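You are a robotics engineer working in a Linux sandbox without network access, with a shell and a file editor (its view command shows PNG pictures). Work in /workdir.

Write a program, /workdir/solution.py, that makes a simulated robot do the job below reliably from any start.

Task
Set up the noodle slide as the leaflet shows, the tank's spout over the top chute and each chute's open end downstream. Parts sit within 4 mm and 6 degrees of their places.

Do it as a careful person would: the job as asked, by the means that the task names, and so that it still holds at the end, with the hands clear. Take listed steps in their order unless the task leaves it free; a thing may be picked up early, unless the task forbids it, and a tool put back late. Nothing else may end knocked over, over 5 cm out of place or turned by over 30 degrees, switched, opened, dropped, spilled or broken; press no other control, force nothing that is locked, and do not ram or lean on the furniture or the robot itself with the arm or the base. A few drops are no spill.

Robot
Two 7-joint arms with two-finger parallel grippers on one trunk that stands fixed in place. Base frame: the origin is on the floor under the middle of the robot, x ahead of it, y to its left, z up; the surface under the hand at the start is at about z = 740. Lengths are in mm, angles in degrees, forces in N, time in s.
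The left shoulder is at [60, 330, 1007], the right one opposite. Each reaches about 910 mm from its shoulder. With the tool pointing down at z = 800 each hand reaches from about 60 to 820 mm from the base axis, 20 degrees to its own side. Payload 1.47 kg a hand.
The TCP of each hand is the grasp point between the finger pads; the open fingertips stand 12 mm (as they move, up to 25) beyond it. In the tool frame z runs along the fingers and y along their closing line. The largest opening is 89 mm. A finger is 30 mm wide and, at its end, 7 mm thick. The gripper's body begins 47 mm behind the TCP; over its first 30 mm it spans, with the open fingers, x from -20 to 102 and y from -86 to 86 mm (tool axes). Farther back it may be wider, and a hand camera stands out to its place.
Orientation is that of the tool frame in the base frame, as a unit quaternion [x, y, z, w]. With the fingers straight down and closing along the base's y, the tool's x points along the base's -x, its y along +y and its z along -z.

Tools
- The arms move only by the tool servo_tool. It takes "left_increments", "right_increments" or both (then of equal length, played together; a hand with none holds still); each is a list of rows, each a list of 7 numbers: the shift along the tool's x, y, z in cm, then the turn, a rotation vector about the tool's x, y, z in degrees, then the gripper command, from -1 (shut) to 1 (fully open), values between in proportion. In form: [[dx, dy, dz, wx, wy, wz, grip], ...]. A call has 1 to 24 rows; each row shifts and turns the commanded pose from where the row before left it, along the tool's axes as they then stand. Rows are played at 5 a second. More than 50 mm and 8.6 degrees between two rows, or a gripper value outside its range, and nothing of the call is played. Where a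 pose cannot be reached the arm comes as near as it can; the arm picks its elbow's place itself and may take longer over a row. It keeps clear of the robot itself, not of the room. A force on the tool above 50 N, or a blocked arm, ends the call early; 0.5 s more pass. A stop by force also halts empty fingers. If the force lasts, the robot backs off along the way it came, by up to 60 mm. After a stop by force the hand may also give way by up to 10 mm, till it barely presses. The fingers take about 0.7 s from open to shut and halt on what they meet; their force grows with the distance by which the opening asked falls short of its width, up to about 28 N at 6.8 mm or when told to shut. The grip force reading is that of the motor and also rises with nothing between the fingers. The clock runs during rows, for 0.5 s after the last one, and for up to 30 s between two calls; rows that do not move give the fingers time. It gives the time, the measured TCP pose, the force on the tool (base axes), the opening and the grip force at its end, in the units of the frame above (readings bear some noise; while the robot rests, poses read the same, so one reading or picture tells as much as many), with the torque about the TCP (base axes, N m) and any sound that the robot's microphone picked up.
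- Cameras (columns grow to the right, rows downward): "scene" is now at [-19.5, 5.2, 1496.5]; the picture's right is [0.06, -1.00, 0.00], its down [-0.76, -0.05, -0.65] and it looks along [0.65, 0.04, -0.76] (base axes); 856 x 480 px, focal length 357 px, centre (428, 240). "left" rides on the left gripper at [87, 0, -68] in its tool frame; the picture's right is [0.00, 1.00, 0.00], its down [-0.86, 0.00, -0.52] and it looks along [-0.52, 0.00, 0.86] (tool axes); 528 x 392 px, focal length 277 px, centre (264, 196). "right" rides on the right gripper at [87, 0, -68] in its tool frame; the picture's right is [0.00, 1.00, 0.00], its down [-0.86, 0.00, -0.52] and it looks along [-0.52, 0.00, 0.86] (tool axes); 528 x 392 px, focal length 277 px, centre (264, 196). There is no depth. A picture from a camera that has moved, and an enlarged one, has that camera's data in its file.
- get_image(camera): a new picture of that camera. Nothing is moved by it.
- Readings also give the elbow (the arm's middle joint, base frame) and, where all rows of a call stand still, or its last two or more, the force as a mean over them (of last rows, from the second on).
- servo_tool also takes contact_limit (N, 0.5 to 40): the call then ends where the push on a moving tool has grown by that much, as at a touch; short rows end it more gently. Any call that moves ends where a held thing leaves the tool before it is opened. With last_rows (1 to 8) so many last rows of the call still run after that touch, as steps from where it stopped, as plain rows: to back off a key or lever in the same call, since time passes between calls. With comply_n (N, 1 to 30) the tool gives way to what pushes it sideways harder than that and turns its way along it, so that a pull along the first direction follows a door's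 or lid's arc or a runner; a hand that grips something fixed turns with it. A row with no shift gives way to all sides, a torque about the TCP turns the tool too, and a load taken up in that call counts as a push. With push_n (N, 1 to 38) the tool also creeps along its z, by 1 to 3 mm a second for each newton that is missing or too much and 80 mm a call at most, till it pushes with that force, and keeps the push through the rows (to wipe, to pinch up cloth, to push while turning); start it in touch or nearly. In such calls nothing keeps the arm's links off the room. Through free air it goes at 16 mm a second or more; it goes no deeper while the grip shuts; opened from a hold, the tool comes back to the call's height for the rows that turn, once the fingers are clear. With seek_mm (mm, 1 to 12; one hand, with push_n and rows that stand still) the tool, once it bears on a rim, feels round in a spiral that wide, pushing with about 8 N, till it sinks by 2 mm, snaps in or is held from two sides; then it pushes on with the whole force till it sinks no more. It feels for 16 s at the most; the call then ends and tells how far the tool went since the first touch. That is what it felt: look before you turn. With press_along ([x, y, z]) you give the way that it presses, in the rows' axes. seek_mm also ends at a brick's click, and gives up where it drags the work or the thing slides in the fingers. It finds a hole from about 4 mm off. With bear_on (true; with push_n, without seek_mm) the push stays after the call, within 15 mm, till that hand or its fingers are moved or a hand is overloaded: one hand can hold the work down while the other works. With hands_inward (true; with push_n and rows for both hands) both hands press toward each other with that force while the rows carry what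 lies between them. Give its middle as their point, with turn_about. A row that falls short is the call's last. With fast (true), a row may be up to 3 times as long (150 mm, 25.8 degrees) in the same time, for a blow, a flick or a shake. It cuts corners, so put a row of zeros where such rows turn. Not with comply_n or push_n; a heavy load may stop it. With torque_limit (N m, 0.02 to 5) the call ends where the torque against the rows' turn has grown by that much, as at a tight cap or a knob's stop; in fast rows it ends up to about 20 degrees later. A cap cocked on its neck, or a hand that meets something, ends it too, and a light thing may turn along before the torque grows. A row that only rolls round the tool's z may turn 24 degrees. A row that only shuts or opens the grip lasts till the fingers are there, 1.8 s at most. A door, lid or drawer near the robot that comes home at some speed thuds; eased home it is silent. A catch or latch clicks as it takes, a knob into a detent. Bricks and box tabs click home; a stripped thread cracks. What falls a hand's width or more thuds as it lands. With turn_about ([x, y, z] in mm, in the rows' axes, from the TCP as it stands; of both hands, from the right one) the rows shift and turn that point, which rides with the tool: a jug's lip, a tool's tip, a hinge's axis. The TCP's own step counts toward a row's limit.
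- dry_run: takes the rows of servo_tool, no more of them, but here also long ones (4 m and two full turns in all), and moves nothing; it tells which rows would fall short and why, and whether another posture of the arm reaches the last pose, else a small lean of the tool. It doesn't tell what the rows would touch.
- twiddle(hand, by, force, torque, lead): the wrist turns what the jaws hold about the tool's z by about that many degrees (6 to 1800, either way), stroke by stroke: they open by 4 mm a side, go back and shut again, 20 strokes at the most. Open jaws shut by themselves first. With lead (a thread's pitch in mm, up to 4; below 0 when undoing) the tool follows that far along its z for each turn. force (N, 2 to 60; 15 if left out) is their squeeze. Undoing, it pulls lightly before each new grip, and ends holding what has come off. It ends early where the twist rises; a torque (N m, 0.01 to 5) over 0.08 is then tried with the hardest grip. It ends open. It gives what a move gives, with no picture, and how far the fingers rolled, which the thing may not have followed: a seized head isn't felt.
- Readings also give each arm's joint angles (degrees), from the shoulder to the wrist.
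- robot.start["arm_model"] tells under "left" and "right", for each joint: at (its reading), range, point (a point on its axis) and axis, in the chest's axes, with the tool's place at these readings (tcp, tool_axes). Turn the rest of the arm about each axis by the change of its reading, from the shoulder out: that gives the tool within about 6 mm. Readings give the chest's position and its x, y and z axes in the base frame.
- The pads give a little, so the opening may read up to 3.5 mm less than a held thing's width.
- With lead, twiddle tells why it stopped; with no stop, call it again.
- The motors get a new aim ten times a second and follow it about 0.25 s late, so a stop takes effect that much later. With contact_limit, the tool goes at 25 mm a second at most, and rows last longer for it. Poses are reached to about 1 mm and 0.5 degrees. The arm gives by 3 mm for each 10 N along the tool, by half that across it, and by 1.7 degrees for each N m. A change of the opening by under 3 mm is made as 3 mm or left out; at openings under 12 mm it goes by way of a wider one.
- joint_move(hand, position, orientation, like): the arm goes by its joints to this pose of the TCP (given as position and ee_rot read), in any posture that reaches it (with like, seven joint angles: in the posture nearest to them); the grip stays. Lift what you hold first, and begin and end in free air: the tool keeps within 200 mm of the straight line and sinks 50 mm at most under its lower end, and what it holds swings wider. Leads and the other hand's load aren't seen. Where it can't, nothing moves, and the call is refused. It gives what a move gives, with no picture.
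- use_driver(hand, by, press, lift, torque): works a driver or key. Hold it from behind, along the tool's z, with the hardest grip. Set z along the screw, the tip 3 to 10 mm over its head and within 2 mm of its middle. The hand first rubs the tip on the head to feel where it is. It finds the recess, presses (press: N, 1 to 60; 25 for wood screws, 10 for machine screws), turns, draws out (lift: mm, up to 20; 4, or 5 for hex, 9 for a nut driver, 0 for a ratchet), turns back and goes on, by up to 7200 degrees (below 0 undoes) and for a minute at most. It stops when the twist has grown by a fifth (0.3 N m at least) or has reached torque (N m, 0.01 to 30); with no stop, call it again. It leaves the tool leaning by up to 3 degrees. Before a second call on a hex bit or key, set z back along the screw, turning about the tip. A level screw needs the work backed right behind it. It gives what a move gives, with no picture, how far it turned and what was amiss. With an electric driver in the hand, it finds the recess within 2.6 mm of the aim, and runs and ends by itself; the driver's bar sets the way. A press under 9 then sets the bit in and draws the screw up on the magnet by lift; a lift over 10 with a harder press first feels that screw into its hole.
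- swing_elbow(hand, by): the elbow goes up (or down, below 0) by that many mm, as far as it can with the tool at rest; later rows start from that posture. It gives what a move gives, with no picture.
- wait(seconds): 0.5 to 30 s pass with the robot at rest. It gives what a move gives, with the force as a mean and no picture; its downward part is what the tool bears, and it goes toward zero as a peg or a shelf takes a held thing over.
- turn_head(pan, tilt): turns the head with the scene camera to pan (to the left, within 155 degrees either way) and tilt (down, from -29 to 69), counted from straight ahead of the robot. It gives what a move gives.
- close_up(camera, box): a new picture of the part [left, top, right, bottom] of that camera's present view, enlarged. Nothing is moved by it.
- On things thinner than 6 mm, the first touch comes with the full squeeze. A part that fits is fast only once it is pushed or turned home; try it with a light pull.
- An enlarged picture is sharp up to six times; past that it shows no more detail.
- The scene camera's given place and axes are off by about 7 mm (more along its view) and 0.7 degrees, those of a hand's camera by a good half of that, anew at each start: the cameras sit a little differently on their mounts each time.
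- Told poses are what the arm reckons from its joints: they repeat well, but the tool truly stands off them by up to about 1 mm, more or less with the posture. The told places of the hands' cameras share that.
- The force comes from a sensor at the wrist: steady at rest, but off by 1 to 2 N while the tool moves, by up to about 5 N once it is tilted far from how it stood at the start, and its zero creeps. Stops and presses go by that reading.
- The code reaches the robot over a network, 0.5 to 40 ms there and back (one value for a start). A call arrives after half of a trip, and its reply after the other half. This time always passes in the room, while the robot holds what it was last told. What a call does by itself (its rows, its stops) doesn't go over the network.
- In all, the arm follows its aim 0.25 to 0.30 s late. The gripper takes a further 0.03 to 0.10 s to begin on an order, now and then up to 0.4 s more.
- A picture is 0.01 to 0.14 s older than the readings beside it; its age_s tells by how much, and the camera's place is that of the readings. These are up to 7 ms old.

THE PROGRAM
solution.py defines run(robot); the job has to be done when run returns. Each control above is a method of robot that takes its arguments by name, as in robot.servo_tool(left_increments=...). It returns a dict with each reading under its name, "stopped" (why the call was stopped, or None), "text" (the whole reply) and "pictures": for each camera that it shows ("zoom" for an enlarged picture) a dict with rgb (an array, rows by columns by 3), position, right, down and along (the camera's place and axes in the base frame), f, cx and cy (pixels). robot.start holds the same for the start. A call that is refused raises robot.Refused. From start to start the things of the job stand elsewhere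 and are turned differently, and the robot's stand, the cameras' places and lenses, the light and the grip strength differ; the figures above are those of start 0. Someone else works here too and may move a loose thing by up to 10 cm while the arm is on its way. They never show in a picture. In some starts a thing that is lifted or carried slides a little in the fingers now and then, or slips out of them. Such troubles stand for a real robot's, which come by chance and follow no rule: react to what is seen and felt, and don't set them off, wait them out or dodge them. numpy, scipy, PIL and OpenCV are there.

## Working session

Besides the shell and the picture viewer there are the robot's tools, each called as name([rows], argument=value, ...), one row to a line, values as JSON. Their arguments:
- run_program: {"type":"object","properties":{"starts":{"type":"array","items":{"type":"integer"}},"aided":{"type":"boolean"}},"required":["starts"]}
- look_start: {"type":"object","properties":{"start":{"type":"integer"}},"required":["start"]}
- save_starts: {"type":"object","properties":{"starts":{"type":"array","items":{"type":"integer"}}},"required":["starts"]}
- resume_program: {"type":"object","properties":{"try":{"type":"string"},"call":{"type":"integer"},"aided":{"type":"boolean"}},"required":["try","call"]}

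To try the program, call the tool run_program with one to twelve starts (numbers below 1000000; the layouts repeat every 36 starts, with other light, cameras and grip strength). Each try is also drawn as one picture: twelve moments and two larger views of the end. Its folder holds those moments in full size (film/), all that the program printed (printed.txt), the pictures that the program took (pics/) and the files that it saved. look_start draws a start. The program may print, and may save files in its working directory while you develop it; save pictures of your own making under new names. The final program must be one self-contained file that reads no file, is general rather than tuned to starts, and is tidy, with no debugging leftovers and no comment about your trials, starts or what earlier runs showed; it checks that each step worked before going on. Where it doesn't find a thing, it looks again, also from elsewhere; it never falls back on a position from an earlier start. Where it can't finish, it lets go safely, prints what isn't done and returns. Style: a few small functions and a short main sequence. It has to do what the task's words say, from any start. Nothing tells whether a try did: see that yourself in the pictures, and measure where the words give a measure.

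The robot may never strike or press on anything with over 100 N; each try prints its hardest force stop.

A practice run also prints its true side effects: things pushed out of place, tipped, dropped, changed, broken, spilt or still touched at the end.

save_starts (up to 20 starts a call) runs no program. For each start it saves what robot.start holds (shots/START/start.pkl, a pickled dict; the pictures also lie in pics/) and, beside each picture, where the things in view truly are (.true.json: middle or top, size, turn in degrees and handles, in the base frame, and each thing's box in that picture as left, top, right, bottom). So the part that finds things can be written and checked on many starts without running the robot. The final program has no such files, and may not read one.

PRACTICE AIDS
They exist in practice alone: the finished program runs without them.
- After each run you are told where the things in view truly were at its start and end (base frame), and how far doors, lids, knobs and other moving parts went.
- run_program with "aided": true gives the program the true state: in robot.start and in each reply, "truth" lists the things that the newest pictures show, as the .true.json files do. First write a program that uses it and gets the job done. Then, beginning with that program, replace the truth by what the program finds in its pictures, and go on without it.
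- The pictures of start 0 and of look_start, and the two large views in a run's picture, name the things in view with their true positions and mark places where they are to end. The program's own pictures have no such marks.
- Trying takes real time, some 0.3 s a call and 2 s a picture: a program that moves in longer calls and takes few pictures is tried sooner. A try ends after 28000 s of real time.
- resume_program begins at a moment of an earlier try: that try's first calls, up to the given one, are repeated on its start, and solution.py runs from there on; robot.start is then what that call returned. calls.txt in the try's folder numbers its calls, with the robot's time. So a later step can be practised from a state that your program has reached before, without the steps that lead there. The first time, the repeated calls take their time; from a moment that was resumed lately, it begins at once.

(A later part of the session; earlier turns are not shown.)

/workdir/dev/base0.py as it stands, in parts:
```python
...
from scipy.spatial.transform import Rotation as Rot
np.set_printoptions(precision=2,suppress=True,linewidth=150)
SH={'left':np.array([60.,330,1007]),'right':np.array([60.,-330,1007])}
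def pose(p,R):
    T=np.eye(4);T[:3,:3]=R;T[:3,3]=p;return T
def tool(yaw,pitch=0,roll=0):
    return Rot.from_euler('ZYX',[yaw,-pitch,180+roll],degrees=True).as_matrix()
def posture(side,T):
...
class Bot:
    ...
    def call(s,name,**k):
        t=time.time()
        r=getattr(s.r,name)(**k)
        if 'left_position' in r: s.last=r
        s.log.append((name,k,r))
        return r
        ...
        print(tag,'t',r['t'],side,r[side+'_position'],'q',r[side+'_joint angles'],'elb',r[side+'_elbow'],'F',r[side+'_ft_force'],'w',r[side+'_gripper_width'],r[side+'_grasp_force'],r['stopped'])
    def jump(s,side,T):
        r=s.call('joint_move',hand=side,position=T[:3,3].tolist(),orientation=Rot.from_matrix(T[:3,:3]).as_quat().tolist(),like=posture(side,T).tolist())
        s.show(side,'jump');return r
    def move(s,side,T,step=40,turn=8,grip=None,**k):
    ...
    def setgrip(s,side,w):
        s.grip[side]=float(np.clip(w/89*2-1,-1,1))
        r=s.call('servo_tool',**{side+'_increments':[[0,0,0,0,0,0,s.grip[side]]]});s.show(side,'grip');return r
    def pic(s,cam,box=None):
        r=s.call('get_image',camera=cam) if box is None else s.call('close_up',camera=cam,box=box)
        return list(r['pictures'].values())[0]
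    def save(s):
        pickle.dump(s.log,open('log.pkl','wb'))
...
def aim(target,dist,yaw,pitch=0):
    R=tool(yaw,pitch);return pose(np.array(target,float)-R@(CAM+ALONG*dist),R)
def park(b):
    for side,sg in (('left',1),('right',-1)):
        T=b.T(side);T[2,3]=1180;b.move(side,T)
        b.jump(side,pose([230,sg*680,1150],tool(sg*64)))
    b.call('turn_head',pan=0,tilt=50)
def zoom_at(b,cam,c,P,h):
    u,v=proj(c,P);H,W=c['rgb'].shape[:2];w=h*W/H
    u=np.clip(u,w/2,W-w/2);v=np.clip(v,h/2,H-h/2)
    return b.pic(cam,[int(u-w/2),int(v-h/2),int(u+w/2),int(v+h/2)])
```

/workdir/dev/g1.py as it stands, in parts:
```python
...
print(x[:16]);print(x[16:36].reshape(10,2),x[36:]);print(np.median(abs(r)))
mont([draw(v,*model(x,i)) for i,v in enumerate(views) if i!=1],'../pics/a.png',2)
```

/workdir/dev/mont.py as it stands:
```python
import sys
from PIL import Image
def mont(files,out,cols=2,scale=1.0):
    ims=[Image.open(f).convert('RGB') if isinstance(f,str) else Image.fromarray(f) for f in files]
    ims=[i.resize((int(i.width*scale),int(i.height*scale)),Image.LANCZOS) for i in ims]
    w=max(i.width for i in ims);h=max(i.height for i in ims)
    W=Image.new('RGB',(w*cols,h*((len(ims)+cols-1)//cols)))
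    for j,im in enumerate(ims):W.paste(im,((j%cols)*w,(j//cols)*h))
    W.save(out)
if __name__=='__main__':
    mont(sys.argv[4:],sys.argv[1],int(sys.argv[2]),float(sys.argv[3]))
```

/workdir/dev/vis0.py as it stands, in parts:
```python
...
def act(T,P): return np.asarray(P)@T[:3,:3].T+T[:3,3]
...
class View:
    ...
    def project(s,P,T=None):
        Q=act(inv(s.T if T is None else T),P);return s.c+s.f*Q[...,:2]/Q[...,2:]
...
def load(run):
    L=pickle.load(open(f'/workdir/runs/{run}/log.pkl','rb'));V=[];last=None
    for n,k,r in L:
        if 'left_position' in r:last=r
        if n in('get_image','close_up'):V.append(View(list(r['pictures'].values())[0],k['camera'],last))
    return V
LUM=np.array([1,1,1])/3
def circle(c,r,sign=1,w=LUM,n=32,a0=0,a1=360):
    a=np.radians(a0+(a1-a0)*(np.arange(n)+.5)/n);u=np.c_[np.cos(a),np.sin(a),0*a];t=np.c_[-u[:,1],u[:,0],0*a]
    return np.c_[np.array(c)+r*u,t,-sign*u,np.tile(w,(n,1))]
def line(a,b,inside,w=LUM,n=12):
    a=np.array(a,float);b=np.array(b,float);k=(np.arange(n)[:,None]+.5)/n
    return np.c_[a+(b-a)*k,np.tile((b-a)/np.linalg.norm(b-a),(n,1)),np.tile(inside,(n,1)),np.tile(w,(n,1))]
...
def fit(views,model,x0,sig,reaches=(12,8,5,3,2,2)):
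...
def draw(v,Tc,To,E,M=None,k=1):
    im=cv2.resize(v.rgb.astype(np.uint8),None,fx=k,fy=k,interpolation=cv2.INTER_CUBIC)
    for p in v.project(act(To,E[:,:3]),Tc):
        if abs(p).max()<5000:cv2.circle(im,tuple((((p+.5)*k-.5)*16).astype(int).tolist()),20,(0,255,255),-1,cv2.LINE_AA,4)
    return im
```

View /workdir/pics/a.png

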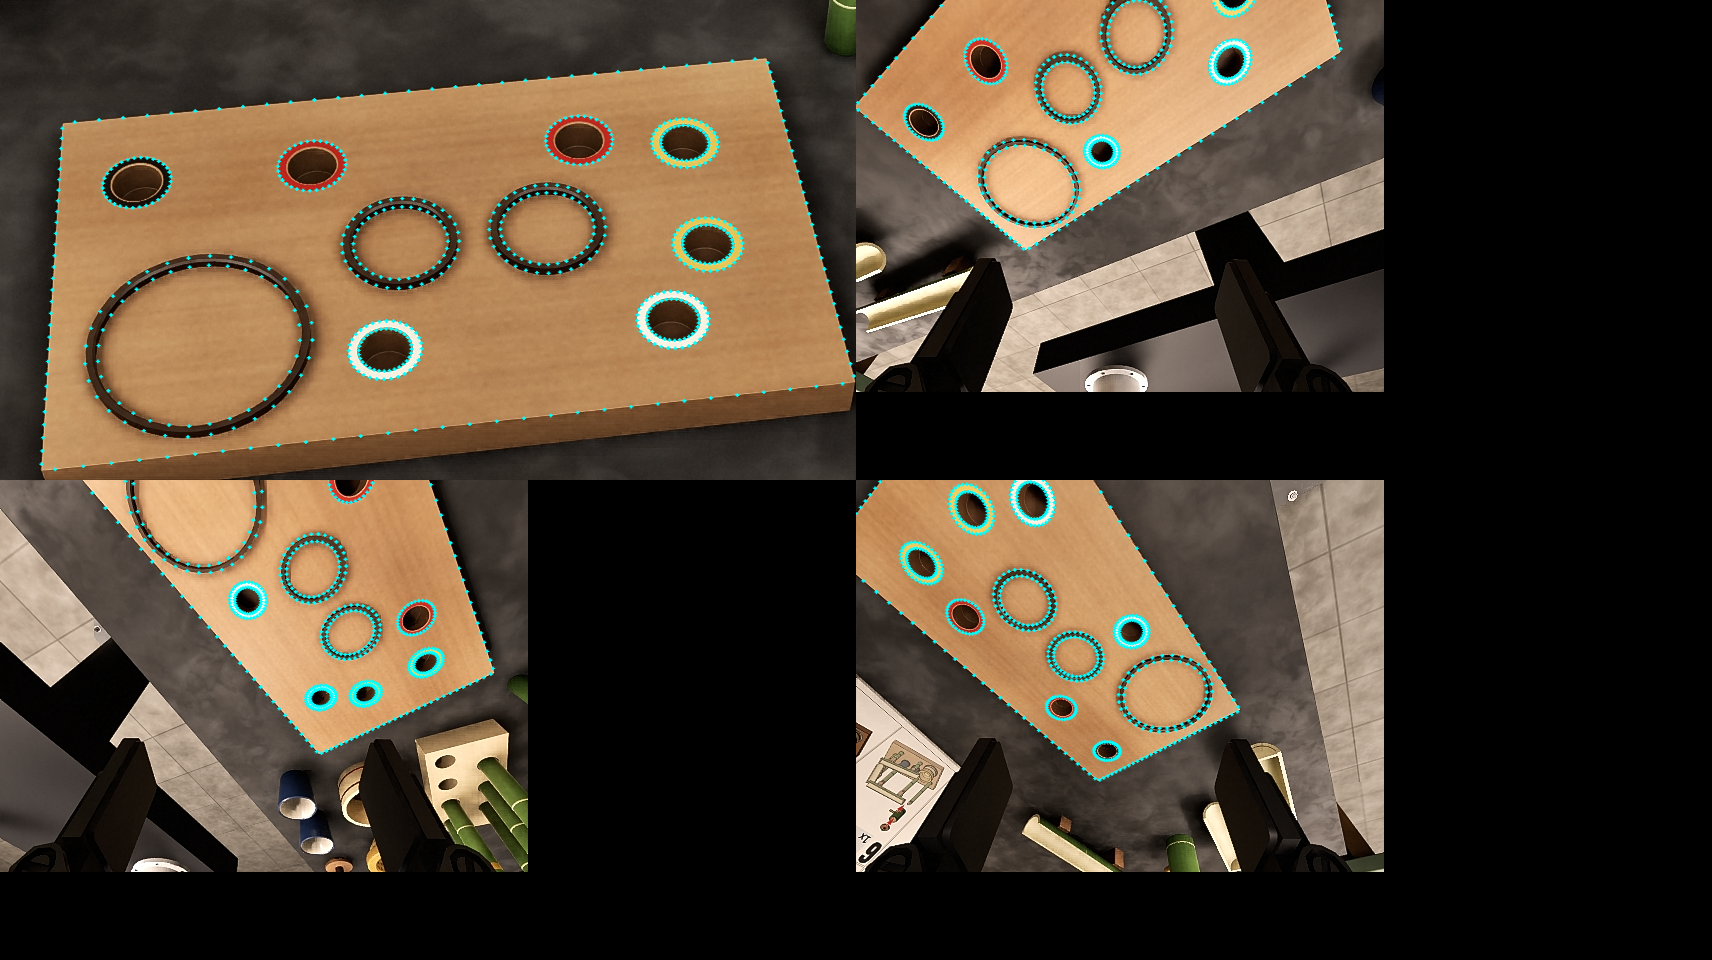

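```bash
cd /workdir/dev; python3 - <<'EOF'
s=open('base0.py').read()
s=s.replace("np.set_printoptions","LOG=open('log.txt','w')\ndef print(*a):LOG.write(' '.join(map(str,a))+'\\n');LOG.flush()\nnp.set_printoptions")
s=s.replace("def jump(s,side,T):","def jump(s,side,T,like=True):").replace(",like=posture(side,T).tolist())",",**({'like':posture(side,T).tolist()} if like else {}))")
open('base0.py','w').write(s)
EOF
cat > ex3.py <<'EOF'
def run(robot):
    b=Bot(robot)
    try: main(b)
    finally: b.save()
def main(b):
    park(b)
    def over(side,T,hi=1100):
        A=b.T(side);A[2,3]=hi;b.move(side,A);U=T.copy();U[2,3]=hi;b.move(side,U);b.move(side,T)
    def still(side):
        b.call('wait',seconds=0.5)
    for side,az in (('left',-28),('right',38)):
        for yaw,z in ((0,1080),(-90,1000),(0,900),(90,1000)):
            T=aim([580,82,764],0,az+yaw);T[:3,3]=[560,82,z]+T[:3,0]*(z-850)*0.3
            b.move(side,T);still(side);b.pic(side)
        A=b.T(side);A[2,3]=1100;b.move(side,A)
        sg=1 if side=='left' else -1
        b.move(side,pose([400,sg*350,1150],tool(0)))
    def show(side,P,yaw,w,turns):
        sg=1 if side=='left' else -1;oth='right' if sg==1 else 'left'
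        b.setgrip(side,w);T=pose(P,tool(yaw));U=T.copy();U[2,3]+=50;over(side,U);b.move(side,T,contact_limit=8)
        b.setgrip(side,0);b.pic(side);b.move(side,U);b.pic(side)
        over(side,pose([450,sg*60,1200],tool(-sg*turns)),1150);still(side)
        c=b.pic(oth);zoom_at(b,oth,c,[450,sg*60,1165],260 if turns==0 else 160)
        b.move(side,pose([450,sg*60,1200],tool(-sg*90)))
        b.move(side,pose([450,sg*110,1170],tool(-sg*90,75)));still(side)
        c=b.pic(oth);zoom_at(b,oth,c,[450,sg*60,1160],260 if turns==0 else 160)
        b.move(side,pose([450,sg*110,1170],tool(-sg*90)))
        b.move(side,pose([450,sg*110,1170],tool(0)))
        over(side,U);b.move(side,T,contact_limit=8);b.setgrip(side,w);b.move(side,U);A=b.T(side);A[2,3]=1100;b.move(side,A)
    b.jump('right',aim([450,60,1160],270,-90,-59),False)
    show('left',[536,504,785],-94,70,0)
    show('left',[447,436,785],88,70,0)
    show('left',[637,541,800],40,80,1)
    b.jump('right',pose([400,-350,1150],tool(0)))
    b.jump('left',aim([450,-60,1160],270,90,-59),False)
    show('right',[685,-336,950],0,50,90)
    show('right',[425,-284,790],0,80,90)
    show('right',[528-47*0,-423-47,785],0,45,90)
    show('right',[539,-235+47,790],0,40,90)
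EOF
cat base0.py ex3.py > ../solution.py
```

```text
(no output)
```

run_program(starts=[0], aided=true)

```text
start 0: the program ran to its end; ended at 351 s after 239 calls; force stops 0; side effects: none; picture: runs/006_start0/film.png
truly, at the start (base frame, mm): noodle slide board middle [580.0, 82.0, 754.0], turned -82.0 degrees; short bamboo post middle [706.0, -416.0, 784.0], turned 63.0 degrees; short bamboo post middle [751.0, -139.0, 784.0], turned 142.0 degrees; medium bamboo post middle [635.0, -306.0, 812.0], turned -95.0 degrees; medium bamboo post middle [631.0, -356.0, 812.0], turned -95.0 degrees; long bamboo post middle [693.0, -236.0, 834.0], turned -95.0 degrees; long bamboo post middle [689.0, -286.0, 834.0], turned -95.0 degrees; longest bamboo post middle [685.0, -336.0, 855.0], turned -95.0 degrees; long bamboo chute middle [778.0, 443.0, 766.0], turned -77.0 degrees; short bamboo chute middle [536.0, 504.0, 765.0], turned -94.0 degrees; long bamboo chute middle [447.0, 436.0, 766.0], turned 88.0 degrees; catch pail middle [539.0, -235.0, 762.0], turned -89.0 degrees; woven strainer middle [528.0, -423.0, 760.0], turned 7.0 degrees; dipping cup middle [437.0, -181.0, 765.0], turned 80.0 degrees; dipping cup middle [425.0, -284.0, 765.0], turned 149.0 degrees; bamboo water tank middle [643.0, 546.0, 775.0], turned 40.0 degrees
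truly, at the end (base frame, mm): noodle slide board middle [580.0, 82.0, 754.0], turned -82.0 degrees; short bamboo post middle [706.0, -416.0, 784.0], turned 63.0 degrees; short bamboo post middle [751.0, -139.0, 784.0], turned 142.0 degrees; medium bamboo post middle [635.0, -306.0, 812.0], turned -95.0 degrees; medium bamboo post middle [631.0, -356.0, 812.0], turned -95.0 degrees; long bamboo post middle [693.0, -236.0, 834.0], turned -95.0 degrees; long bamboo post middle [689.0, -286.0, 834.0], turned -95.0 degrees; longest bamboo post middle [686.0, -335.0, 855.0], turned -95.0 degrees; long bamboo chute middle [778.0, 443.0, 766.0], turned -77.0 degrees; short bamboo chute middle [535.0, 503.0, 765.0], turned -94.0 degrees; long bamboo chute middle [445.0, 436.0, 766.0], turned 88.0 degrees; catch pail middle [539.0, -233.0, 762.0], turned -89.0 degrees; woven strainer middle [529.0, -426.0, 760.0], turned 6.0 degrees; dipping cup middle [437.0, -181.0, 765.0], turned 80.0 degrees; dipping cup middle [424.0, -284.0, 765.0], turned 149.0 degrees; bamboo water tank middle [644.0, 547.0, 775.0], turned 40.0 degrees
```

```bash
cd /workdir; R=runs/006_start0; grep -E "^grip|^jump" $R/log.txt | sed 's/q \[.*elb//' | cut -c1-150; grep -v None $R/log.txt | grep -v err; python3 dev/mont.py pics/b.png 4 0.8 $(ls $R/pics/*zoom.png)
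```

```text
jump t 6.1 left [229.5, 680.2, 1149.7]  [48.1, 307.1, 1304.0] F [0.0, 0.0, -0.1] w 88.8 0.0 None
jump t 11.2 right [229.7, -680.4, 1149.6]  [48.1, -308.1, 1304.0] F [-0.1, 0.4, 0.0] w 88.8 0.0 None
jump t 62.0 right [450.0, -106.3, 1197.8]  [25.0, -328.0, 1302.9] F [-1.0, -0.6, 0.2] w 88.8 0.1 None
grip t 63.7 left [400.4, 350.7, 1149.7]  [-8.1, 289.0, 1293.9] F [0.1, 0.0, -0.1] w 69.9 0.0 None
grip t 73.7 left [535.6, 504.5, 784.6]  [212.0, 382.9, 1256.8] F [-0.1, -0.1, -0.1] w 43.5 28.1 None
grip t 103.2 left [535.7, 504.2, 785.1]  [208.0, 394.9, 1256.9] F [0.2, 0.2, -0.1] w 69.9 0.0 None
grip t 106.9 left [535.5, 503.3, 1100.1]  [136.9, 360.9, 1292.9] F [0.4, 0.0, -0.3] w 69.9 0.0 None
grip t 115.6 left [472.8, 456.6, 1098.6]  [258.1, 550.2, 1035.0] F [0.2, -0.1, 0.0] w 0.0 21.5 None
grip t 143.6 left [447.4, 437.4, 793.9]  [75.1, 565.0, 1189.0] F [-0.2, 0.2, 3.6] w 72.4 0.6 None
grip t 147.4 left [446.7, 434.6, 1100.0]  [45.0, 515.8, 1239.0] F [0.2, 0.2, -0.1] w 79.7 0.0 None
grip t 156.5 left [636.3, 541.3, 800.2]  [215.0, 567.0, 1097.9] F [0.2, 0.3, -0.3] w 52.1 28.3 None
grip t 188.4 left [637.1, 542.0, 798.7]  [220.2, 551.1, 1126.2] F [0.2, 0.3, -0.3] w 79.9 0.0 None
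jump t 193.9 right [399.9, -350.6, 1149.6]  [-13.0, -329.0, 1296.0] F [-0.7, -0.3, -0.4] w 88.8 0.0 None
jump t 196.1 left [449.7, 107.0, 1198.5]  [64.1, 484.1, 1262.1] F [-0.3, -0.3, 0.2] w 79.9 0.0 None
grip t 197.2 right [400.0, -349.9, 1149.5]  [-12.0, -328.9, 1295.9] F [-0.3, 0.1, 0.0] w 50.0 0.1 None
grip t 205.4 right [684.5, -336.5, 950.7]  [259.9, -331.9, 1228.1] F [-0.3, -0.8, 0.1] w 24.0 28.0 None
grip t 230.9 right [685.5, -335.5, 949.5]  [260.1, -345.9, 1227.0] F [-0.5, -0.5, 0.2] w 49.7 0.2 None
grip t 233.9 right [684.2, -336.2, 1100.8]  [294.1, -337.0, 1191.0] F [-0.3, -0.7, -0.5] w 79.7 0.1 None
grip t 242.9 right [424.8, -283.2, 790.6]  [116.9, -323.9, 1299.1] F [-0.1, -0.4, 0.3] w 55.6 27.7 None
grip t 269.1 right [424.3, -284.3, 790.5]  [117.0, -324.0, 1299.0] F [0.1, -0.2, -0.2] w 80.5 0.0 None
grip t 273.3 right [425.6, -284.5, 1098.7]  [2.0, -319.8, 1299.0] F [-0.3, -0.6, -0.1] w 45.1 0.0 None
grip t 281.3 right [528.1, -470.3, 786.1]  [205.1, -365.1, 1264.0] F [0.3, -0.3, 2.3] w 20.0 27.7 None
grip t 309.3 right [527.8, -471.4, 787.5]  [204.1, -368.0, 1265.0] F [-0.2, -0.4, 0.4] w 44.8 0.1 None
grip t 313.2 right [527.8, -468.2, 1100.2]  [122.9, -347.0, 1298.1] F [-0.3, -0.1, -0.2] w 40.0 0.0 None
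grip t 321.7 right [539.1, -188.7, 791.6]  [211.1, -301.0, 1261.9] F [-0.7, -0.5, 3.1] w 7.3 27.7 None
grip t 348.4 right [539.3, -186.9, 792.1]  [214.1, -308.1, 1261.1] F [-0.4, 0.2, -0.3] w 40.0 0.1 None
move t 141.6 left [447.4, 436.1, 792.7] q [81.2, -50.7, -95.6, 137.7, -64.8, 58.7, 117.9] elb [77.1, 564.9, 1189.0] F [0.0, 0.4, 0.0] w 0.0 22.0 stopped in row 2 (left hand): the force on the tool changed by as much as was asked; the commanded pose now lies on the row's line, as far along as the tool got
move t 268.2 right [424.3, -284.3, 790.5] q [-3.2, 0.9, 10.2, 150.1, 0.4, 28.9, 6.5] elb [117.0, -324.0, 1299.0] F [0.3, -0.3, -0.2] w 55.6 27.6 stopped in row 2 (right hand): the force on the tool changed by as much as was asked; the commanded pose now lies on the row's line, as far along as the tool got
```

View /workdir/pics/b.png

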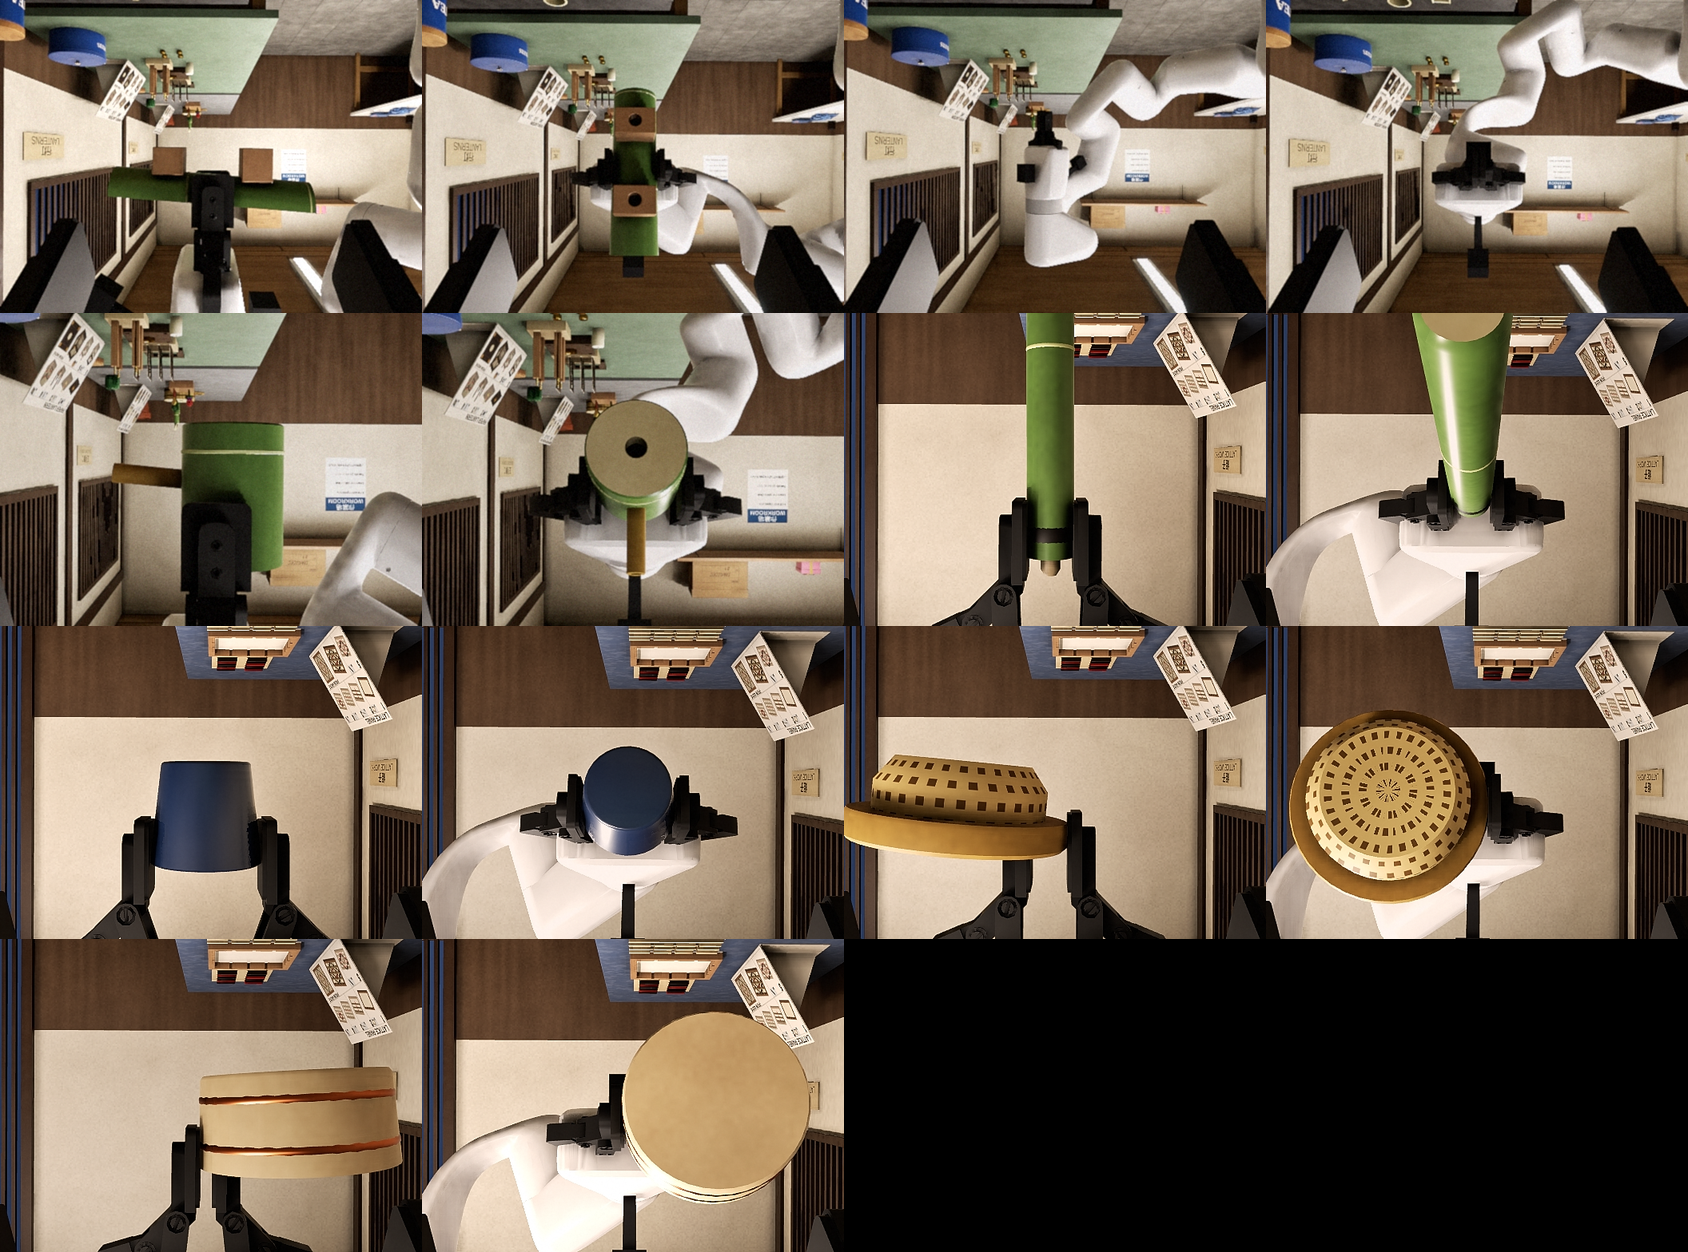

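```bash
cd /workdir/dev; cat > g2.py <<'EOF'
from vis0 import *
from mont import mont
V5=load('005_start0');V6=load('006_start0')
RED=np.array([1,-1,0.]);YEL=np.array([.5,.5,-1]);
C=np.array([[-150,62],[-60,62],[80,62],[135,53],[135,-17],[110,-62],[-30,-62.]])
def board(g):
    c=C+g[:14].reshape(7,2);E=[]
    ws=[-LUM,RED,RED,YEL,YEL,LUM,LUM]
    for i in range(7):E.append(circle([*c[i],g[16]],17.5+g[14],1,ws[i]))
    for a,b,n in [((-190,110),(190,110),(0,-1)),((190,110),(190,-110),(-1,0)),((-190,-110),(190,-110),(0,1)),((-190,110),(-190,-110),(1,0))]:
        E.append(line([*a,0],[*b,0],[*n,0],n=30))
    for i in (3,4,5,6):E.append(circle([*c[i],g[16]],12.75+g[15],-1,LUM))
    return np.vstack(E)
if __name__=='__main__':
  for name,views in (('left',V6[:4]),('right',V6[4:8]),('both',V6[:8]+V5[1:2])):
    def model(x,i):
        v=views[i];k={'scene':4,'left':10,'right':16}[v.cam];d=x[k:k+6]
        return v.T@pose(d[:3],d[3:]),pose([580+x[0],82+x[1],764+x[2]],[0,0,-82+x[3]]),board(x[22:])
    sig=np.r_[5,5,3,2,7,7,7,.7,.7,.7,4,4,4,.4,.4,.4,4,4,4,.4,.4,.4,np.full(17,1e-3)]
    x,s,r,M=fit(views,model,np.zeros(39),sig,(40,30,20,12,8) if name=='both' else (16,12,8))
    if name=='both':sig[22:]=1
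    x,s,r,M=fit(views,model,x,sig,(5,3,3,2,2))
    print(name,x[:4],x[4:10],x[10:16],x[16:22],np.median(abs(r)),len(r));print(s[:22])
    if name=='both':print(x[22:]);np.save('cal0.npy',x)
    # per view residual shift
    for i,v in enumerate(views):
        def m1(y,j):
            Tc,To,E=model(x,i);return Tc,pose(y[:3])@To@pose((0,0,0),y[3:]),E
        y,s,r,M=fit([v],m1,np.zeros(6),[3,3,3,1,1,1],(3,2,2));print('   ',y,np.median(abs(r)),len(r))
EOF
python3 g2.py
```

```text
left [-0.1   0.3   1.53  0.35] [0. 0. 0. 0. 0. 0.] [ 2.19 -3.31 -4.1   0.01  0.11 -0.47] [0. 0. 0. 0. 0. 0.] 0.12449465384677888 1688
[0.03 0.05 2.24 0.09 7.   7.   7.   0.7  0.7  0.7  0.15 1.2  1.92 0.02 0.04 0.09 4.   4.   4.   0.4  0.4  0.4 ]
    [ 0.06  0.03  0.21  0.1  -0.05  0.02] 0.11078036672830555 463
    [-0.05  0.04  0.01  0.06 -0.03  0.  ] 0.10394884481351187 455
    [ 0.    0.02  0.06  0.15 -0.06  0.01] 0.1392792848025336 347
    [-0.04 -0.03 -0.03  0.01 -0.05 -0.01] 0.12750809133515797 424
right [-0.94 -0.54  2.03  0.22] [0. 0. 0. 0. 0. 0.] [0. 0. 0. 0. 0. 0.] [-0.45 -0.91 -8.07  0.12  0.08 -0.38] 0.2857961953916728 1682
[0.04 0.04 2.35 0.07 7.   7.   7.   0.7  0.7  0.7  4.   4.   4.   0.4  0.4  0.4  0.21 1.23 2.01 0.02 0.04 0.06]
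    [-0.07  0.11  0.24 -0.03 -0.14  0.04] 0.2924678453943274 416
    [ 0.05  0.08 -0.05  0.06 -0.08 -0.02] 0.18292413561945414 412
    [-0.08 -0.19 -0.29  0.03 -0.05  0.04] 0.23956382206487553 400
    [-0.18  0.24  0.44  0.03 -0.09 -0.02] 0.2791596312257442 455
both [ -0.32  -0.16 -12.59  -0.24] [-6.41 14.7  -1.56  0.46  0.23 -0.17] [  3.3  -10.54   7.79   0.    -0.13   0.08] [ 0.5  -9.44  3.94 -0.   -0.19 -0.05] 0.22920178815726305 3844
[0.03 0.04 1.82 0.06 0.87 1.25 1.4  0.03 0.05 0.05 0.13 0.98 1.56 0.02 0.02 0.05 0.18 0.96 1.56 0.02 0.04 0.05]
[-0.18  0.21 -0.09  0.1   0.05  0.15 -0.06  0.06  0.02  0.07  0.03  0.08 -0.03  0.08  0.03 -0.27  0.32]
    [ 0.36  0.24  0.24  0.01 -0.11  0.02] 0.09236338852265058 463
    [ 0.04  0.28  0.04  0.05  0.03 -0.01] 0.11175334837350845 454
    [ 0.04  0.1   0.    0.   -0.08  0.  ] 0.1222093193196042 347
    [ 0.15  0.15  0.07  0.08 -0.11 -0.02] 0.10652977583763219 424
    [-0.31 -0.05  0.2  -0.2  -0.13  0.07] 0.22782823126177038 416
    [-0.09 -0.53 -0.15 -0.01  0.11  0.03] 0.14121139925643691 412
    [-0.26 -0.16 -0.34 -0.12 -0.09  0.1 ] 0.14254590424131186 400
    [-1.36 -0.08  0.47  0.1  -0.24  0.03] 0.18604683779759862 455
    [-0.01  0.    0.01 -0.   -0.    0.  ] 0.20989763182517002 470
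```

```bash
cd /workdir/dev; cat > g3.py <<'EOF'
from g2 import *
from scipy.optimize import least_squares
for name,views in (('left',V6[:4]),('right',V6[4:8]),('scene',V5[0:2])):
    def model(x,i):
        v=views[i];d=x[4:10]
        return v.T@pose(d[:3],d[3:]),pose([580+x[0],82+x[1],764+x[2]],[0,0,-82+x[3]]),board(np.zeros(17))
    sig=np.r_[5,5,.001,2,7,7,7,.7,.7,.7]
    if name=='scene':sig[:4]=.001
    x,s,r,M=fit(views,model,np.zeros(10),sig,(40,30,20,12,8,5,3,2) if name=='scene' else (16,12,8,5,3,2,2))
    for use in ([0,0,0,0,1],[1,0,0,0,1],[1,1,0,0,1],[1,1,1,1,1]):
        def res(y):
            out=[]
            for i,(v,(q,n,ok)) in enumerate(zip(views,M)):
                Tc,To,E=model(y,i);u=(v.project(act(To,E[:,:3]),Tc)-v.c)/v.f
                u=u*(1+y[10]*use[0]/100+y[11]*use[1]/100*(u*u).sum(1)[:,None])*v.f+v.c+y[12:14]*use[2]
                out.append((((u-q)*n).sum(1)+y[14]*np.sign(E[:,9:].sum(1)))[ok])
            return np.r_[np.concatenate(out)/.2,y[:10]/sig,y[10:]/5]
        o=least_squares(res,np.r_[x,0,0,0,0,0],loss='cauchy');print(name,o.x,'%.3f'%(np.median(abs(o.fun))*.2),int(o.cost))
EOF
python3 g3.py
```

```text
left [-0.1   0.3   0.    0.39  2.18 -4.15 -2.89  0.    0.12 -0.51  0.    0.    0.    0.   -0.06] 0.116 453
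left [-0.1   0.3   0.    0.4   2.19 -4.17 -2.78 -0.    0.12 -0.52 -0.04  0.    0.    0.   -0.07] 0.117 453
left [-0.09  0.27  0.    0.31  2.32 -4.25 -2.24 -0.02  0.09 -0.44 -0.13 -0.27  0.    0.   -0.07] 0.114 439
left [-0.08  0.26  0.    0.25  2.33 -4.19 -2.33 -0.09  0.05 -0.38 -0.12 -0.32 -0.14  0.45 -0.07] 0.117 433
right [-0.91 -0.54  0.    0.13 -0.47 -2.23 -6.8   0.05  0.06 -0.27  0.    0.    0.    0.   -0.33] 0.166 614
right [-0.91 -0.54  0.    0.12 -0.44 -2.22 -6.9   0.05  0.05 -0.27  0.04  0.    0.    0.   -0.33] 0.166 614
right [-0.89 -0.55  0.    0.1  -0.4  -2.4  -6.37  0.02  0.04 -0.24 -0.01 -0.44  0.    0.   -0.34] 0.165 593
right [-0.89 -0.52  0.    0.09 -0.55 -2.38 -6.43  0.02 -0.05 -0.24 -0.03 -0.36 -0.59  0.02 -0.35] 0.156 572
scene [  0.    -0.    -0.     0.    -5.05   5.05 -11.31   0.39   0.14  -0.39   0.     0.     0.     0.    -0.2 ] 0.251 572
scene [ 0.   -0.   -0.    0.   -5.1   4.94 -8.53  0.38  0.15 -0.39 -0.3   0.    0.    0.   -0.2 ] 0.254 571
scene [ 0.   -0.   -0.    0.   -5.66  5.96 -6.75  0.45  0.18 -0.4  -0.4  -1.34  0.    0.   -0.2 ] 0.246 568
scene [ 0.   -0.   -0.    0.   -5.64  5.96 -6.77  0.45  0.18 -0.4  -0.4  -1.33  0.01  0.02 -0.2 ] 0.245 568
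```

```bash
cd /workdir/dev; cat > g4.py <<'EOF'
from vis0 import *
from mont import mont
V5=load('005_start0');V6=load('006_start0')
CAL={'left':(2.18,-4.15,-2.89,0,0.12,-0.51),'right':(-0.47,-2.23,-6.8,0.05,0.06,-0.27),'scene':(-5.05,5.05,-11.31,.39,.14,-.39)}
for v in V5+V6:v.T=v.T@pose(CAL[v.cam][:3],CAL[v.cam][3:])
def tcp(v,side):
    T=np.eye(4);T[:3,:3]=Rot.from_quat(v.reply[side+'_ee_rot']).as_matrix();T[:3,3]=v.reply[side+'_position'];return T
def rect(v,T,xr,yr,k=4):
    "plane x,y of T; y up"
    X,Y=np.meshgrid(np.arange(xr[0],xr[1],1/k),np.arange(yr[1],yr[0],-1/k))
    uv=v.project(act(T,np.stack([X,Y,0*X],-1))).astype(np.float32)
    im=cv2.remap(v.rgb,uv[...,0],uv[...,1],cv2.INTER_CUBIC);im=(255*(im.clip(0,255)/255)**.7).astype(np.uint8).copy()
    ov=im.copy()
    for x in range(-200,200,10):
        cv2.line(ov,(int((x-xr[0])*k),0),(int((x-xr[0])*k),2000),(0,255,255),1)
        cv2.line(ov,(0,int((yr[1]-x)*k)),(3000,int((yr[1]-x)*k)),(0,255,255),1)
    im=cv2.addWeighted(im,.7,ov,.3,0)
    for x in range(-200,200,20):
        cv2.putText(im,str(x),(int((x-xr[0])*k)+2,12),0,.4,(255,0,255));cv2.putText(im,str(x),(2,int((yr[1]-x)*k)-2),0,.4,(255,0,255))
    return im
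def plane(o,ex,ey):
    T=np.eye(4);T[:3,0]=ex;T[:3,1]=ey;T[:3,2]=np.cross(ex,ey);T[:3,3]=o;return T
if __name__=='__main__':
    ims=[]
    # index: 8 + 6*k + (0,1 in hand; 2,3 side; 4,5 bottom)
    for k,side,h in ((0,'left',45),(2,'left',60)):
        v=V6[8+6*k+3];T=tcp(v,side)
        ims.append(rect(v,T@plane([0,0,h],[1,0,0],[0,0,-1]),(-90,90),(-10,80)))
        v=V6[8+6*k+5];T=tcp(v,side)
        ims.append(rect(v,T@plane([0,0,h],[1,0,0],[0,1,0]),(-90,90),(-45,45)))
    for k,h,y in ((3,0,0),(4,50,0),(5,45,-47),(6,50,47)):
        v=V6[8+6*k+3];T=tcp(v,'right')
        ims.append(rect(v,T@plane([0,-y,h],[0,1,0],[0,0,-1]),(-90,90),(-20,70) if k>3 else (-60,30)))
    mont(ims,'../pics/a.png',2)
EOF
python3 g4.py
```

```text
(no output)
```

View /workdir/pics/a.png

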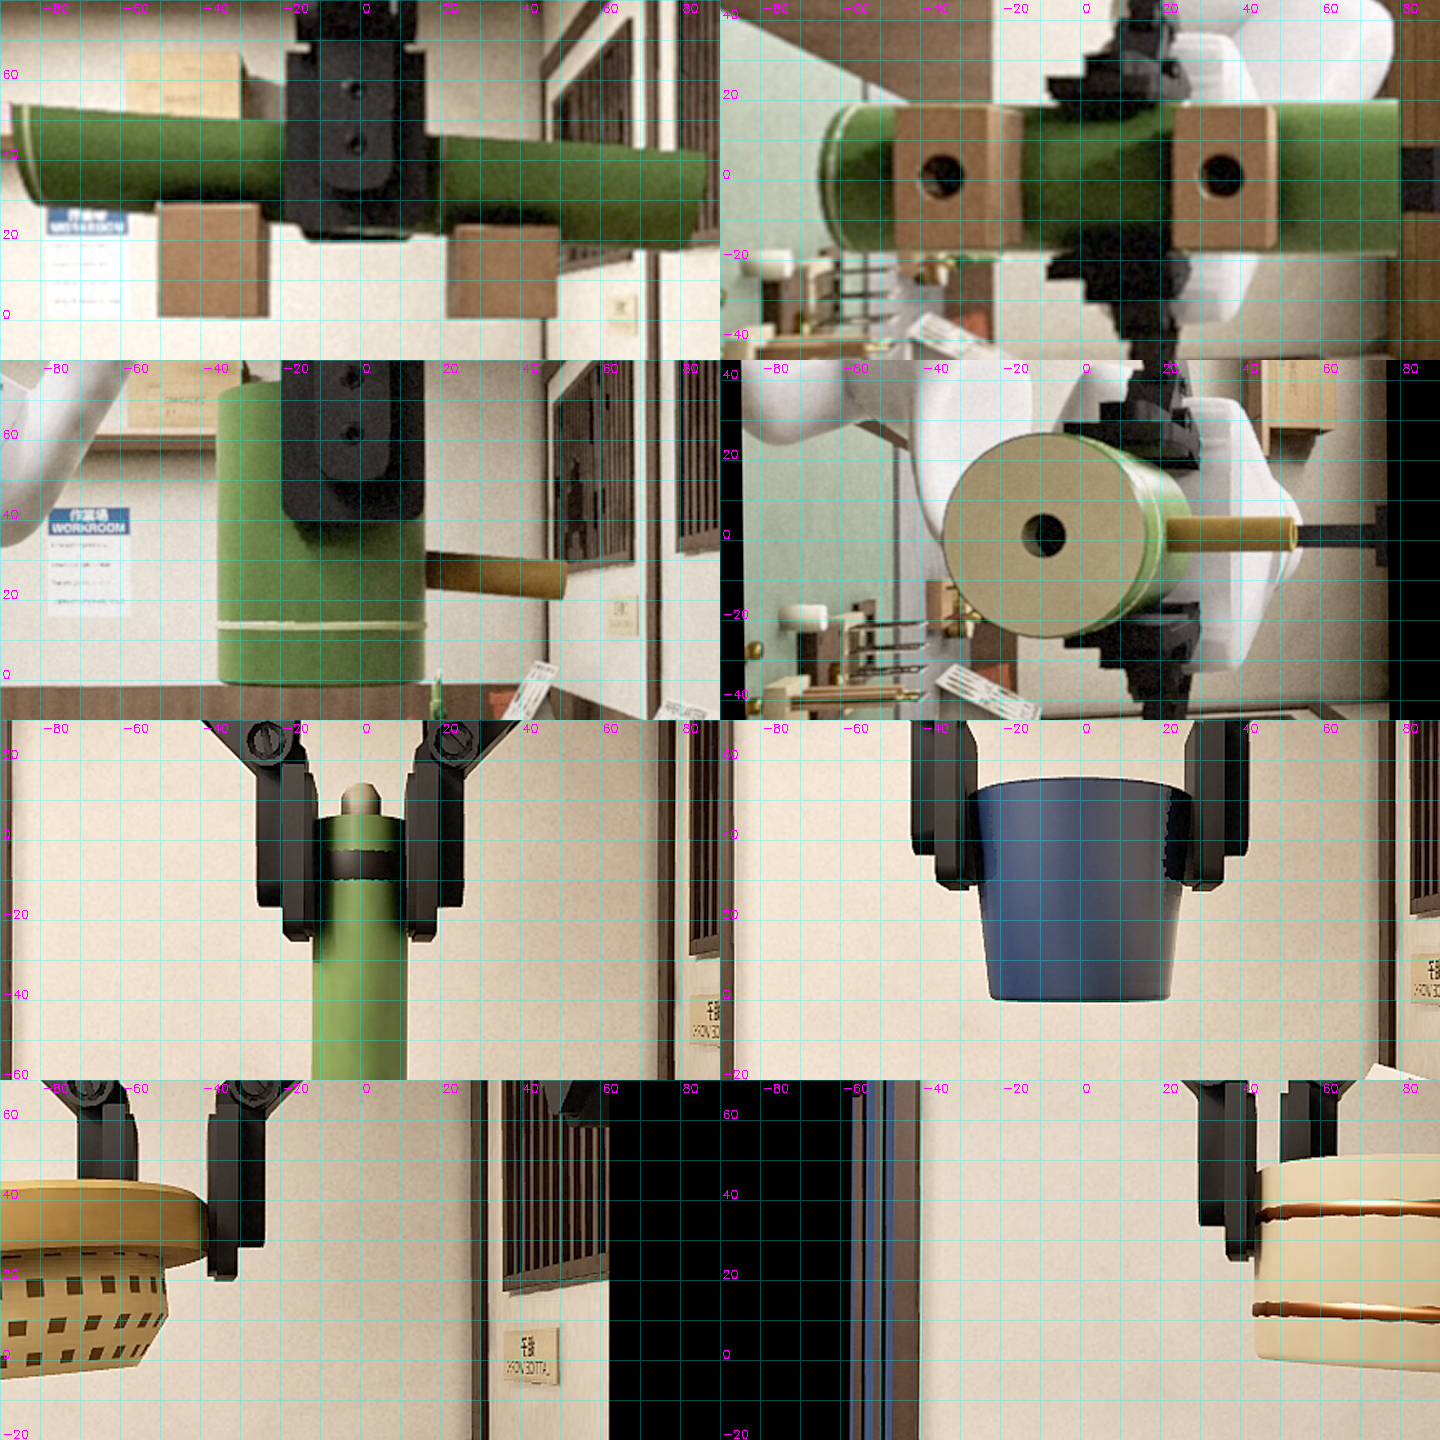

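```bash
cd /workdir/dev; cat > g5.py <<'EOF'
from g4 import *
S=V5[1:8];H=V5[15:]  # scene zooms; hand views (pairs)
ims=[]
def go(name,views,build,g0,xy,yaw=0,gs=2,reach=(14,10,6,4,3,2),show=1):
    def model(x,i):return views[i].T,pose([xy[0]+x[0],xy[1]+x[1],740],[0,0,yaw+x[2]]),build(x[3:])
    x,s,r,M=fit(views,model,np.r_[0,0,0,g0],np.r_[5,5,2,np.ones(len(g0))*gs],reach)
    print(name,np.array(xy)+x[:2],'%.1f'%(yaw+x[2]),x[3:],'res %.2f'%np.median(abs(r)),len(r))
    ims.append(draw(views[show],*model(x,show))[:392,:528])
go('pail',[H[0],H[1],H[10],S[2]],lambda g:np.vstack([circle([0,0,g[0]],g[1]),circle([0,0,g[0]],g[2])*1 if 0 else circle([0,0,g[0]],g[2],-1)]),[45,50,44],(539,-235))
go('strainer',[H[2],H[3],H[10],H[11],S[2]],lambda g:np.vstack([circle([0,0,g[0]],g[1]),circle([0,0,g[0]],g[2],-1)]),[40,54,38],(528,-423))
go('cup',[H[4],H[5],S[3]],lambda g:np.vstack([circle([0,0,g[0]],g[1],1,np.array([1,0,0]))]),[50,25.5],(425,-284))
go('lid',[H[6],H[7],H[8],H[9],S[3]],lambda g:np.vstack([circle([0,0,g[0]],g[1])]),[12,27],(412,-445),gs=5,reach=(30,20,14,10,6,4,3,2))
go('tank',[H[16],H[17],H[18],H[19]],lambda g:np.vstack([circle([0,0,g[0]],g[1]),circle([0,0,g[0]],g[2],-1)]),[70,26,21],(643,546))
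go('post',[H[10],H[11],H[12],H[13],S[1]],lambda g:np.vstack([circle([0,0,g[0]],g[1],1,np.array([.5,-.2,.7]))]),[214,12],(685,-336),show=3)
go('postS',[H[10],H[11],H[14],H[15],S[1]],lambda g:np.vstack([circle([0,0,g[0]],g[1],1,np.array([.5,-.2,.7]))]),[78,12],(706,-416),show=3)
def chute(L):
    def b(g):
        z=lambda x:g[0]-g[1]*x/100
        P=lambda x,y:[x,y,z(x)]
        a,e=-L/2+g[4],L/2+g[5];w=np.array([.5,-.2,.7])
        return np.vstack([line(P(a,s*g[2]),P(e,s*g[2]),[0,-s,0],w,n=30) for s in(1,-1)]+[line(P(a+8,s*g[3]),P(e,s*g[3]),[0,s,0],n=30) for s in(1,-1)]
          +[line(P(a+g[6],-16),P(a+g[6],16),[1,0,0]),line(P(a+g[7],-16),P(a+g[7],16),[-1,0,0])]+[line(P(e,s*18.5),P(e,s*21.5),[-1,0,0],n=4) for s in(1,-1)]+[line(P(a,s*18.5),P(a,s*21.5),[1,0,0],n=4) for s in(1,-1)])
    return b
go('CS',[H[20],H[21],S[4],H[16]],chute(160),[45,6,22,18,0,0,2,6],(536,504),-94)
go('CL',[H[22],H[23],S[4]],chute(250),[47,4.5,22,18,0,0,2,6],(447,436),88)
go('CL',[S[5],H[16]],chute(250),[47,4.5,22,18,0,0,2,6],(778,443),-77,show=0)
def rack(g):
    a,b,z=g[:3];E=[line([-a,s*b,z],[a,s*b,z],[0,-s,0]) for s in(1,-1)]+[line([s*a,-b,z],[s*a,b,z],[-s,0,0]) for s in(1,-1)]
    return np.vstack(E+[circle([x,-26+g[4],z],g[3],-1) for x in(-75,-25)])
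go('rack',[H[10],H[11],S[1],H[14]],rack,[100,50,34,13,0],(663,-283),-95,gs=5,reach=(20,14,10,6,4,3,2))
mont(ims,'../pics/a.png',4,.8)
EOF
python3 g5.py
```

```text
pail [ 538.25 -235.73] -0.0 [45.22 50.09 44.71] res 0.21 256
strainer [ 526.81 -423.04] 0.0 [38.26 55.02 39.78] res 0.30 293
cup [ 424.02 -284.58] 0.0 [49.83 25.21] res 0.31 95
lid [ 410.17 -452.67] 0.0 [11.62 26.85] res 0.21 153
tank [642.68 545.19] -0.0 [69.61 26.02 22.43] res 0.92 42
post [ 683.71 -335.56] 0.0 [215.46  12.08] res 0.20 157
postS [ 705.12 -416.54] -0.0 [78.78 12.15] res 0.20 157
CS [536.68 504.33] -93.5 [44.61  7.38 22.17 17.79  0.1  -0.13  1.96  6.24] res 0.17 596
CL [448.   436.16] 88.3 [44.63  6.62 22.18 17.82  0.33 -0.14  2.12  6.39] res 0.16 480
CL [779.23 441.13] -76.3 [44.    7.48 22.12 17.91 -1.1   1.66  2.    4.37] res 0.11 193
rack [ 662.84 -284.14] -94.8 [100.22  50.29  28.26  12.74  -0.14] res 0.24 369
```

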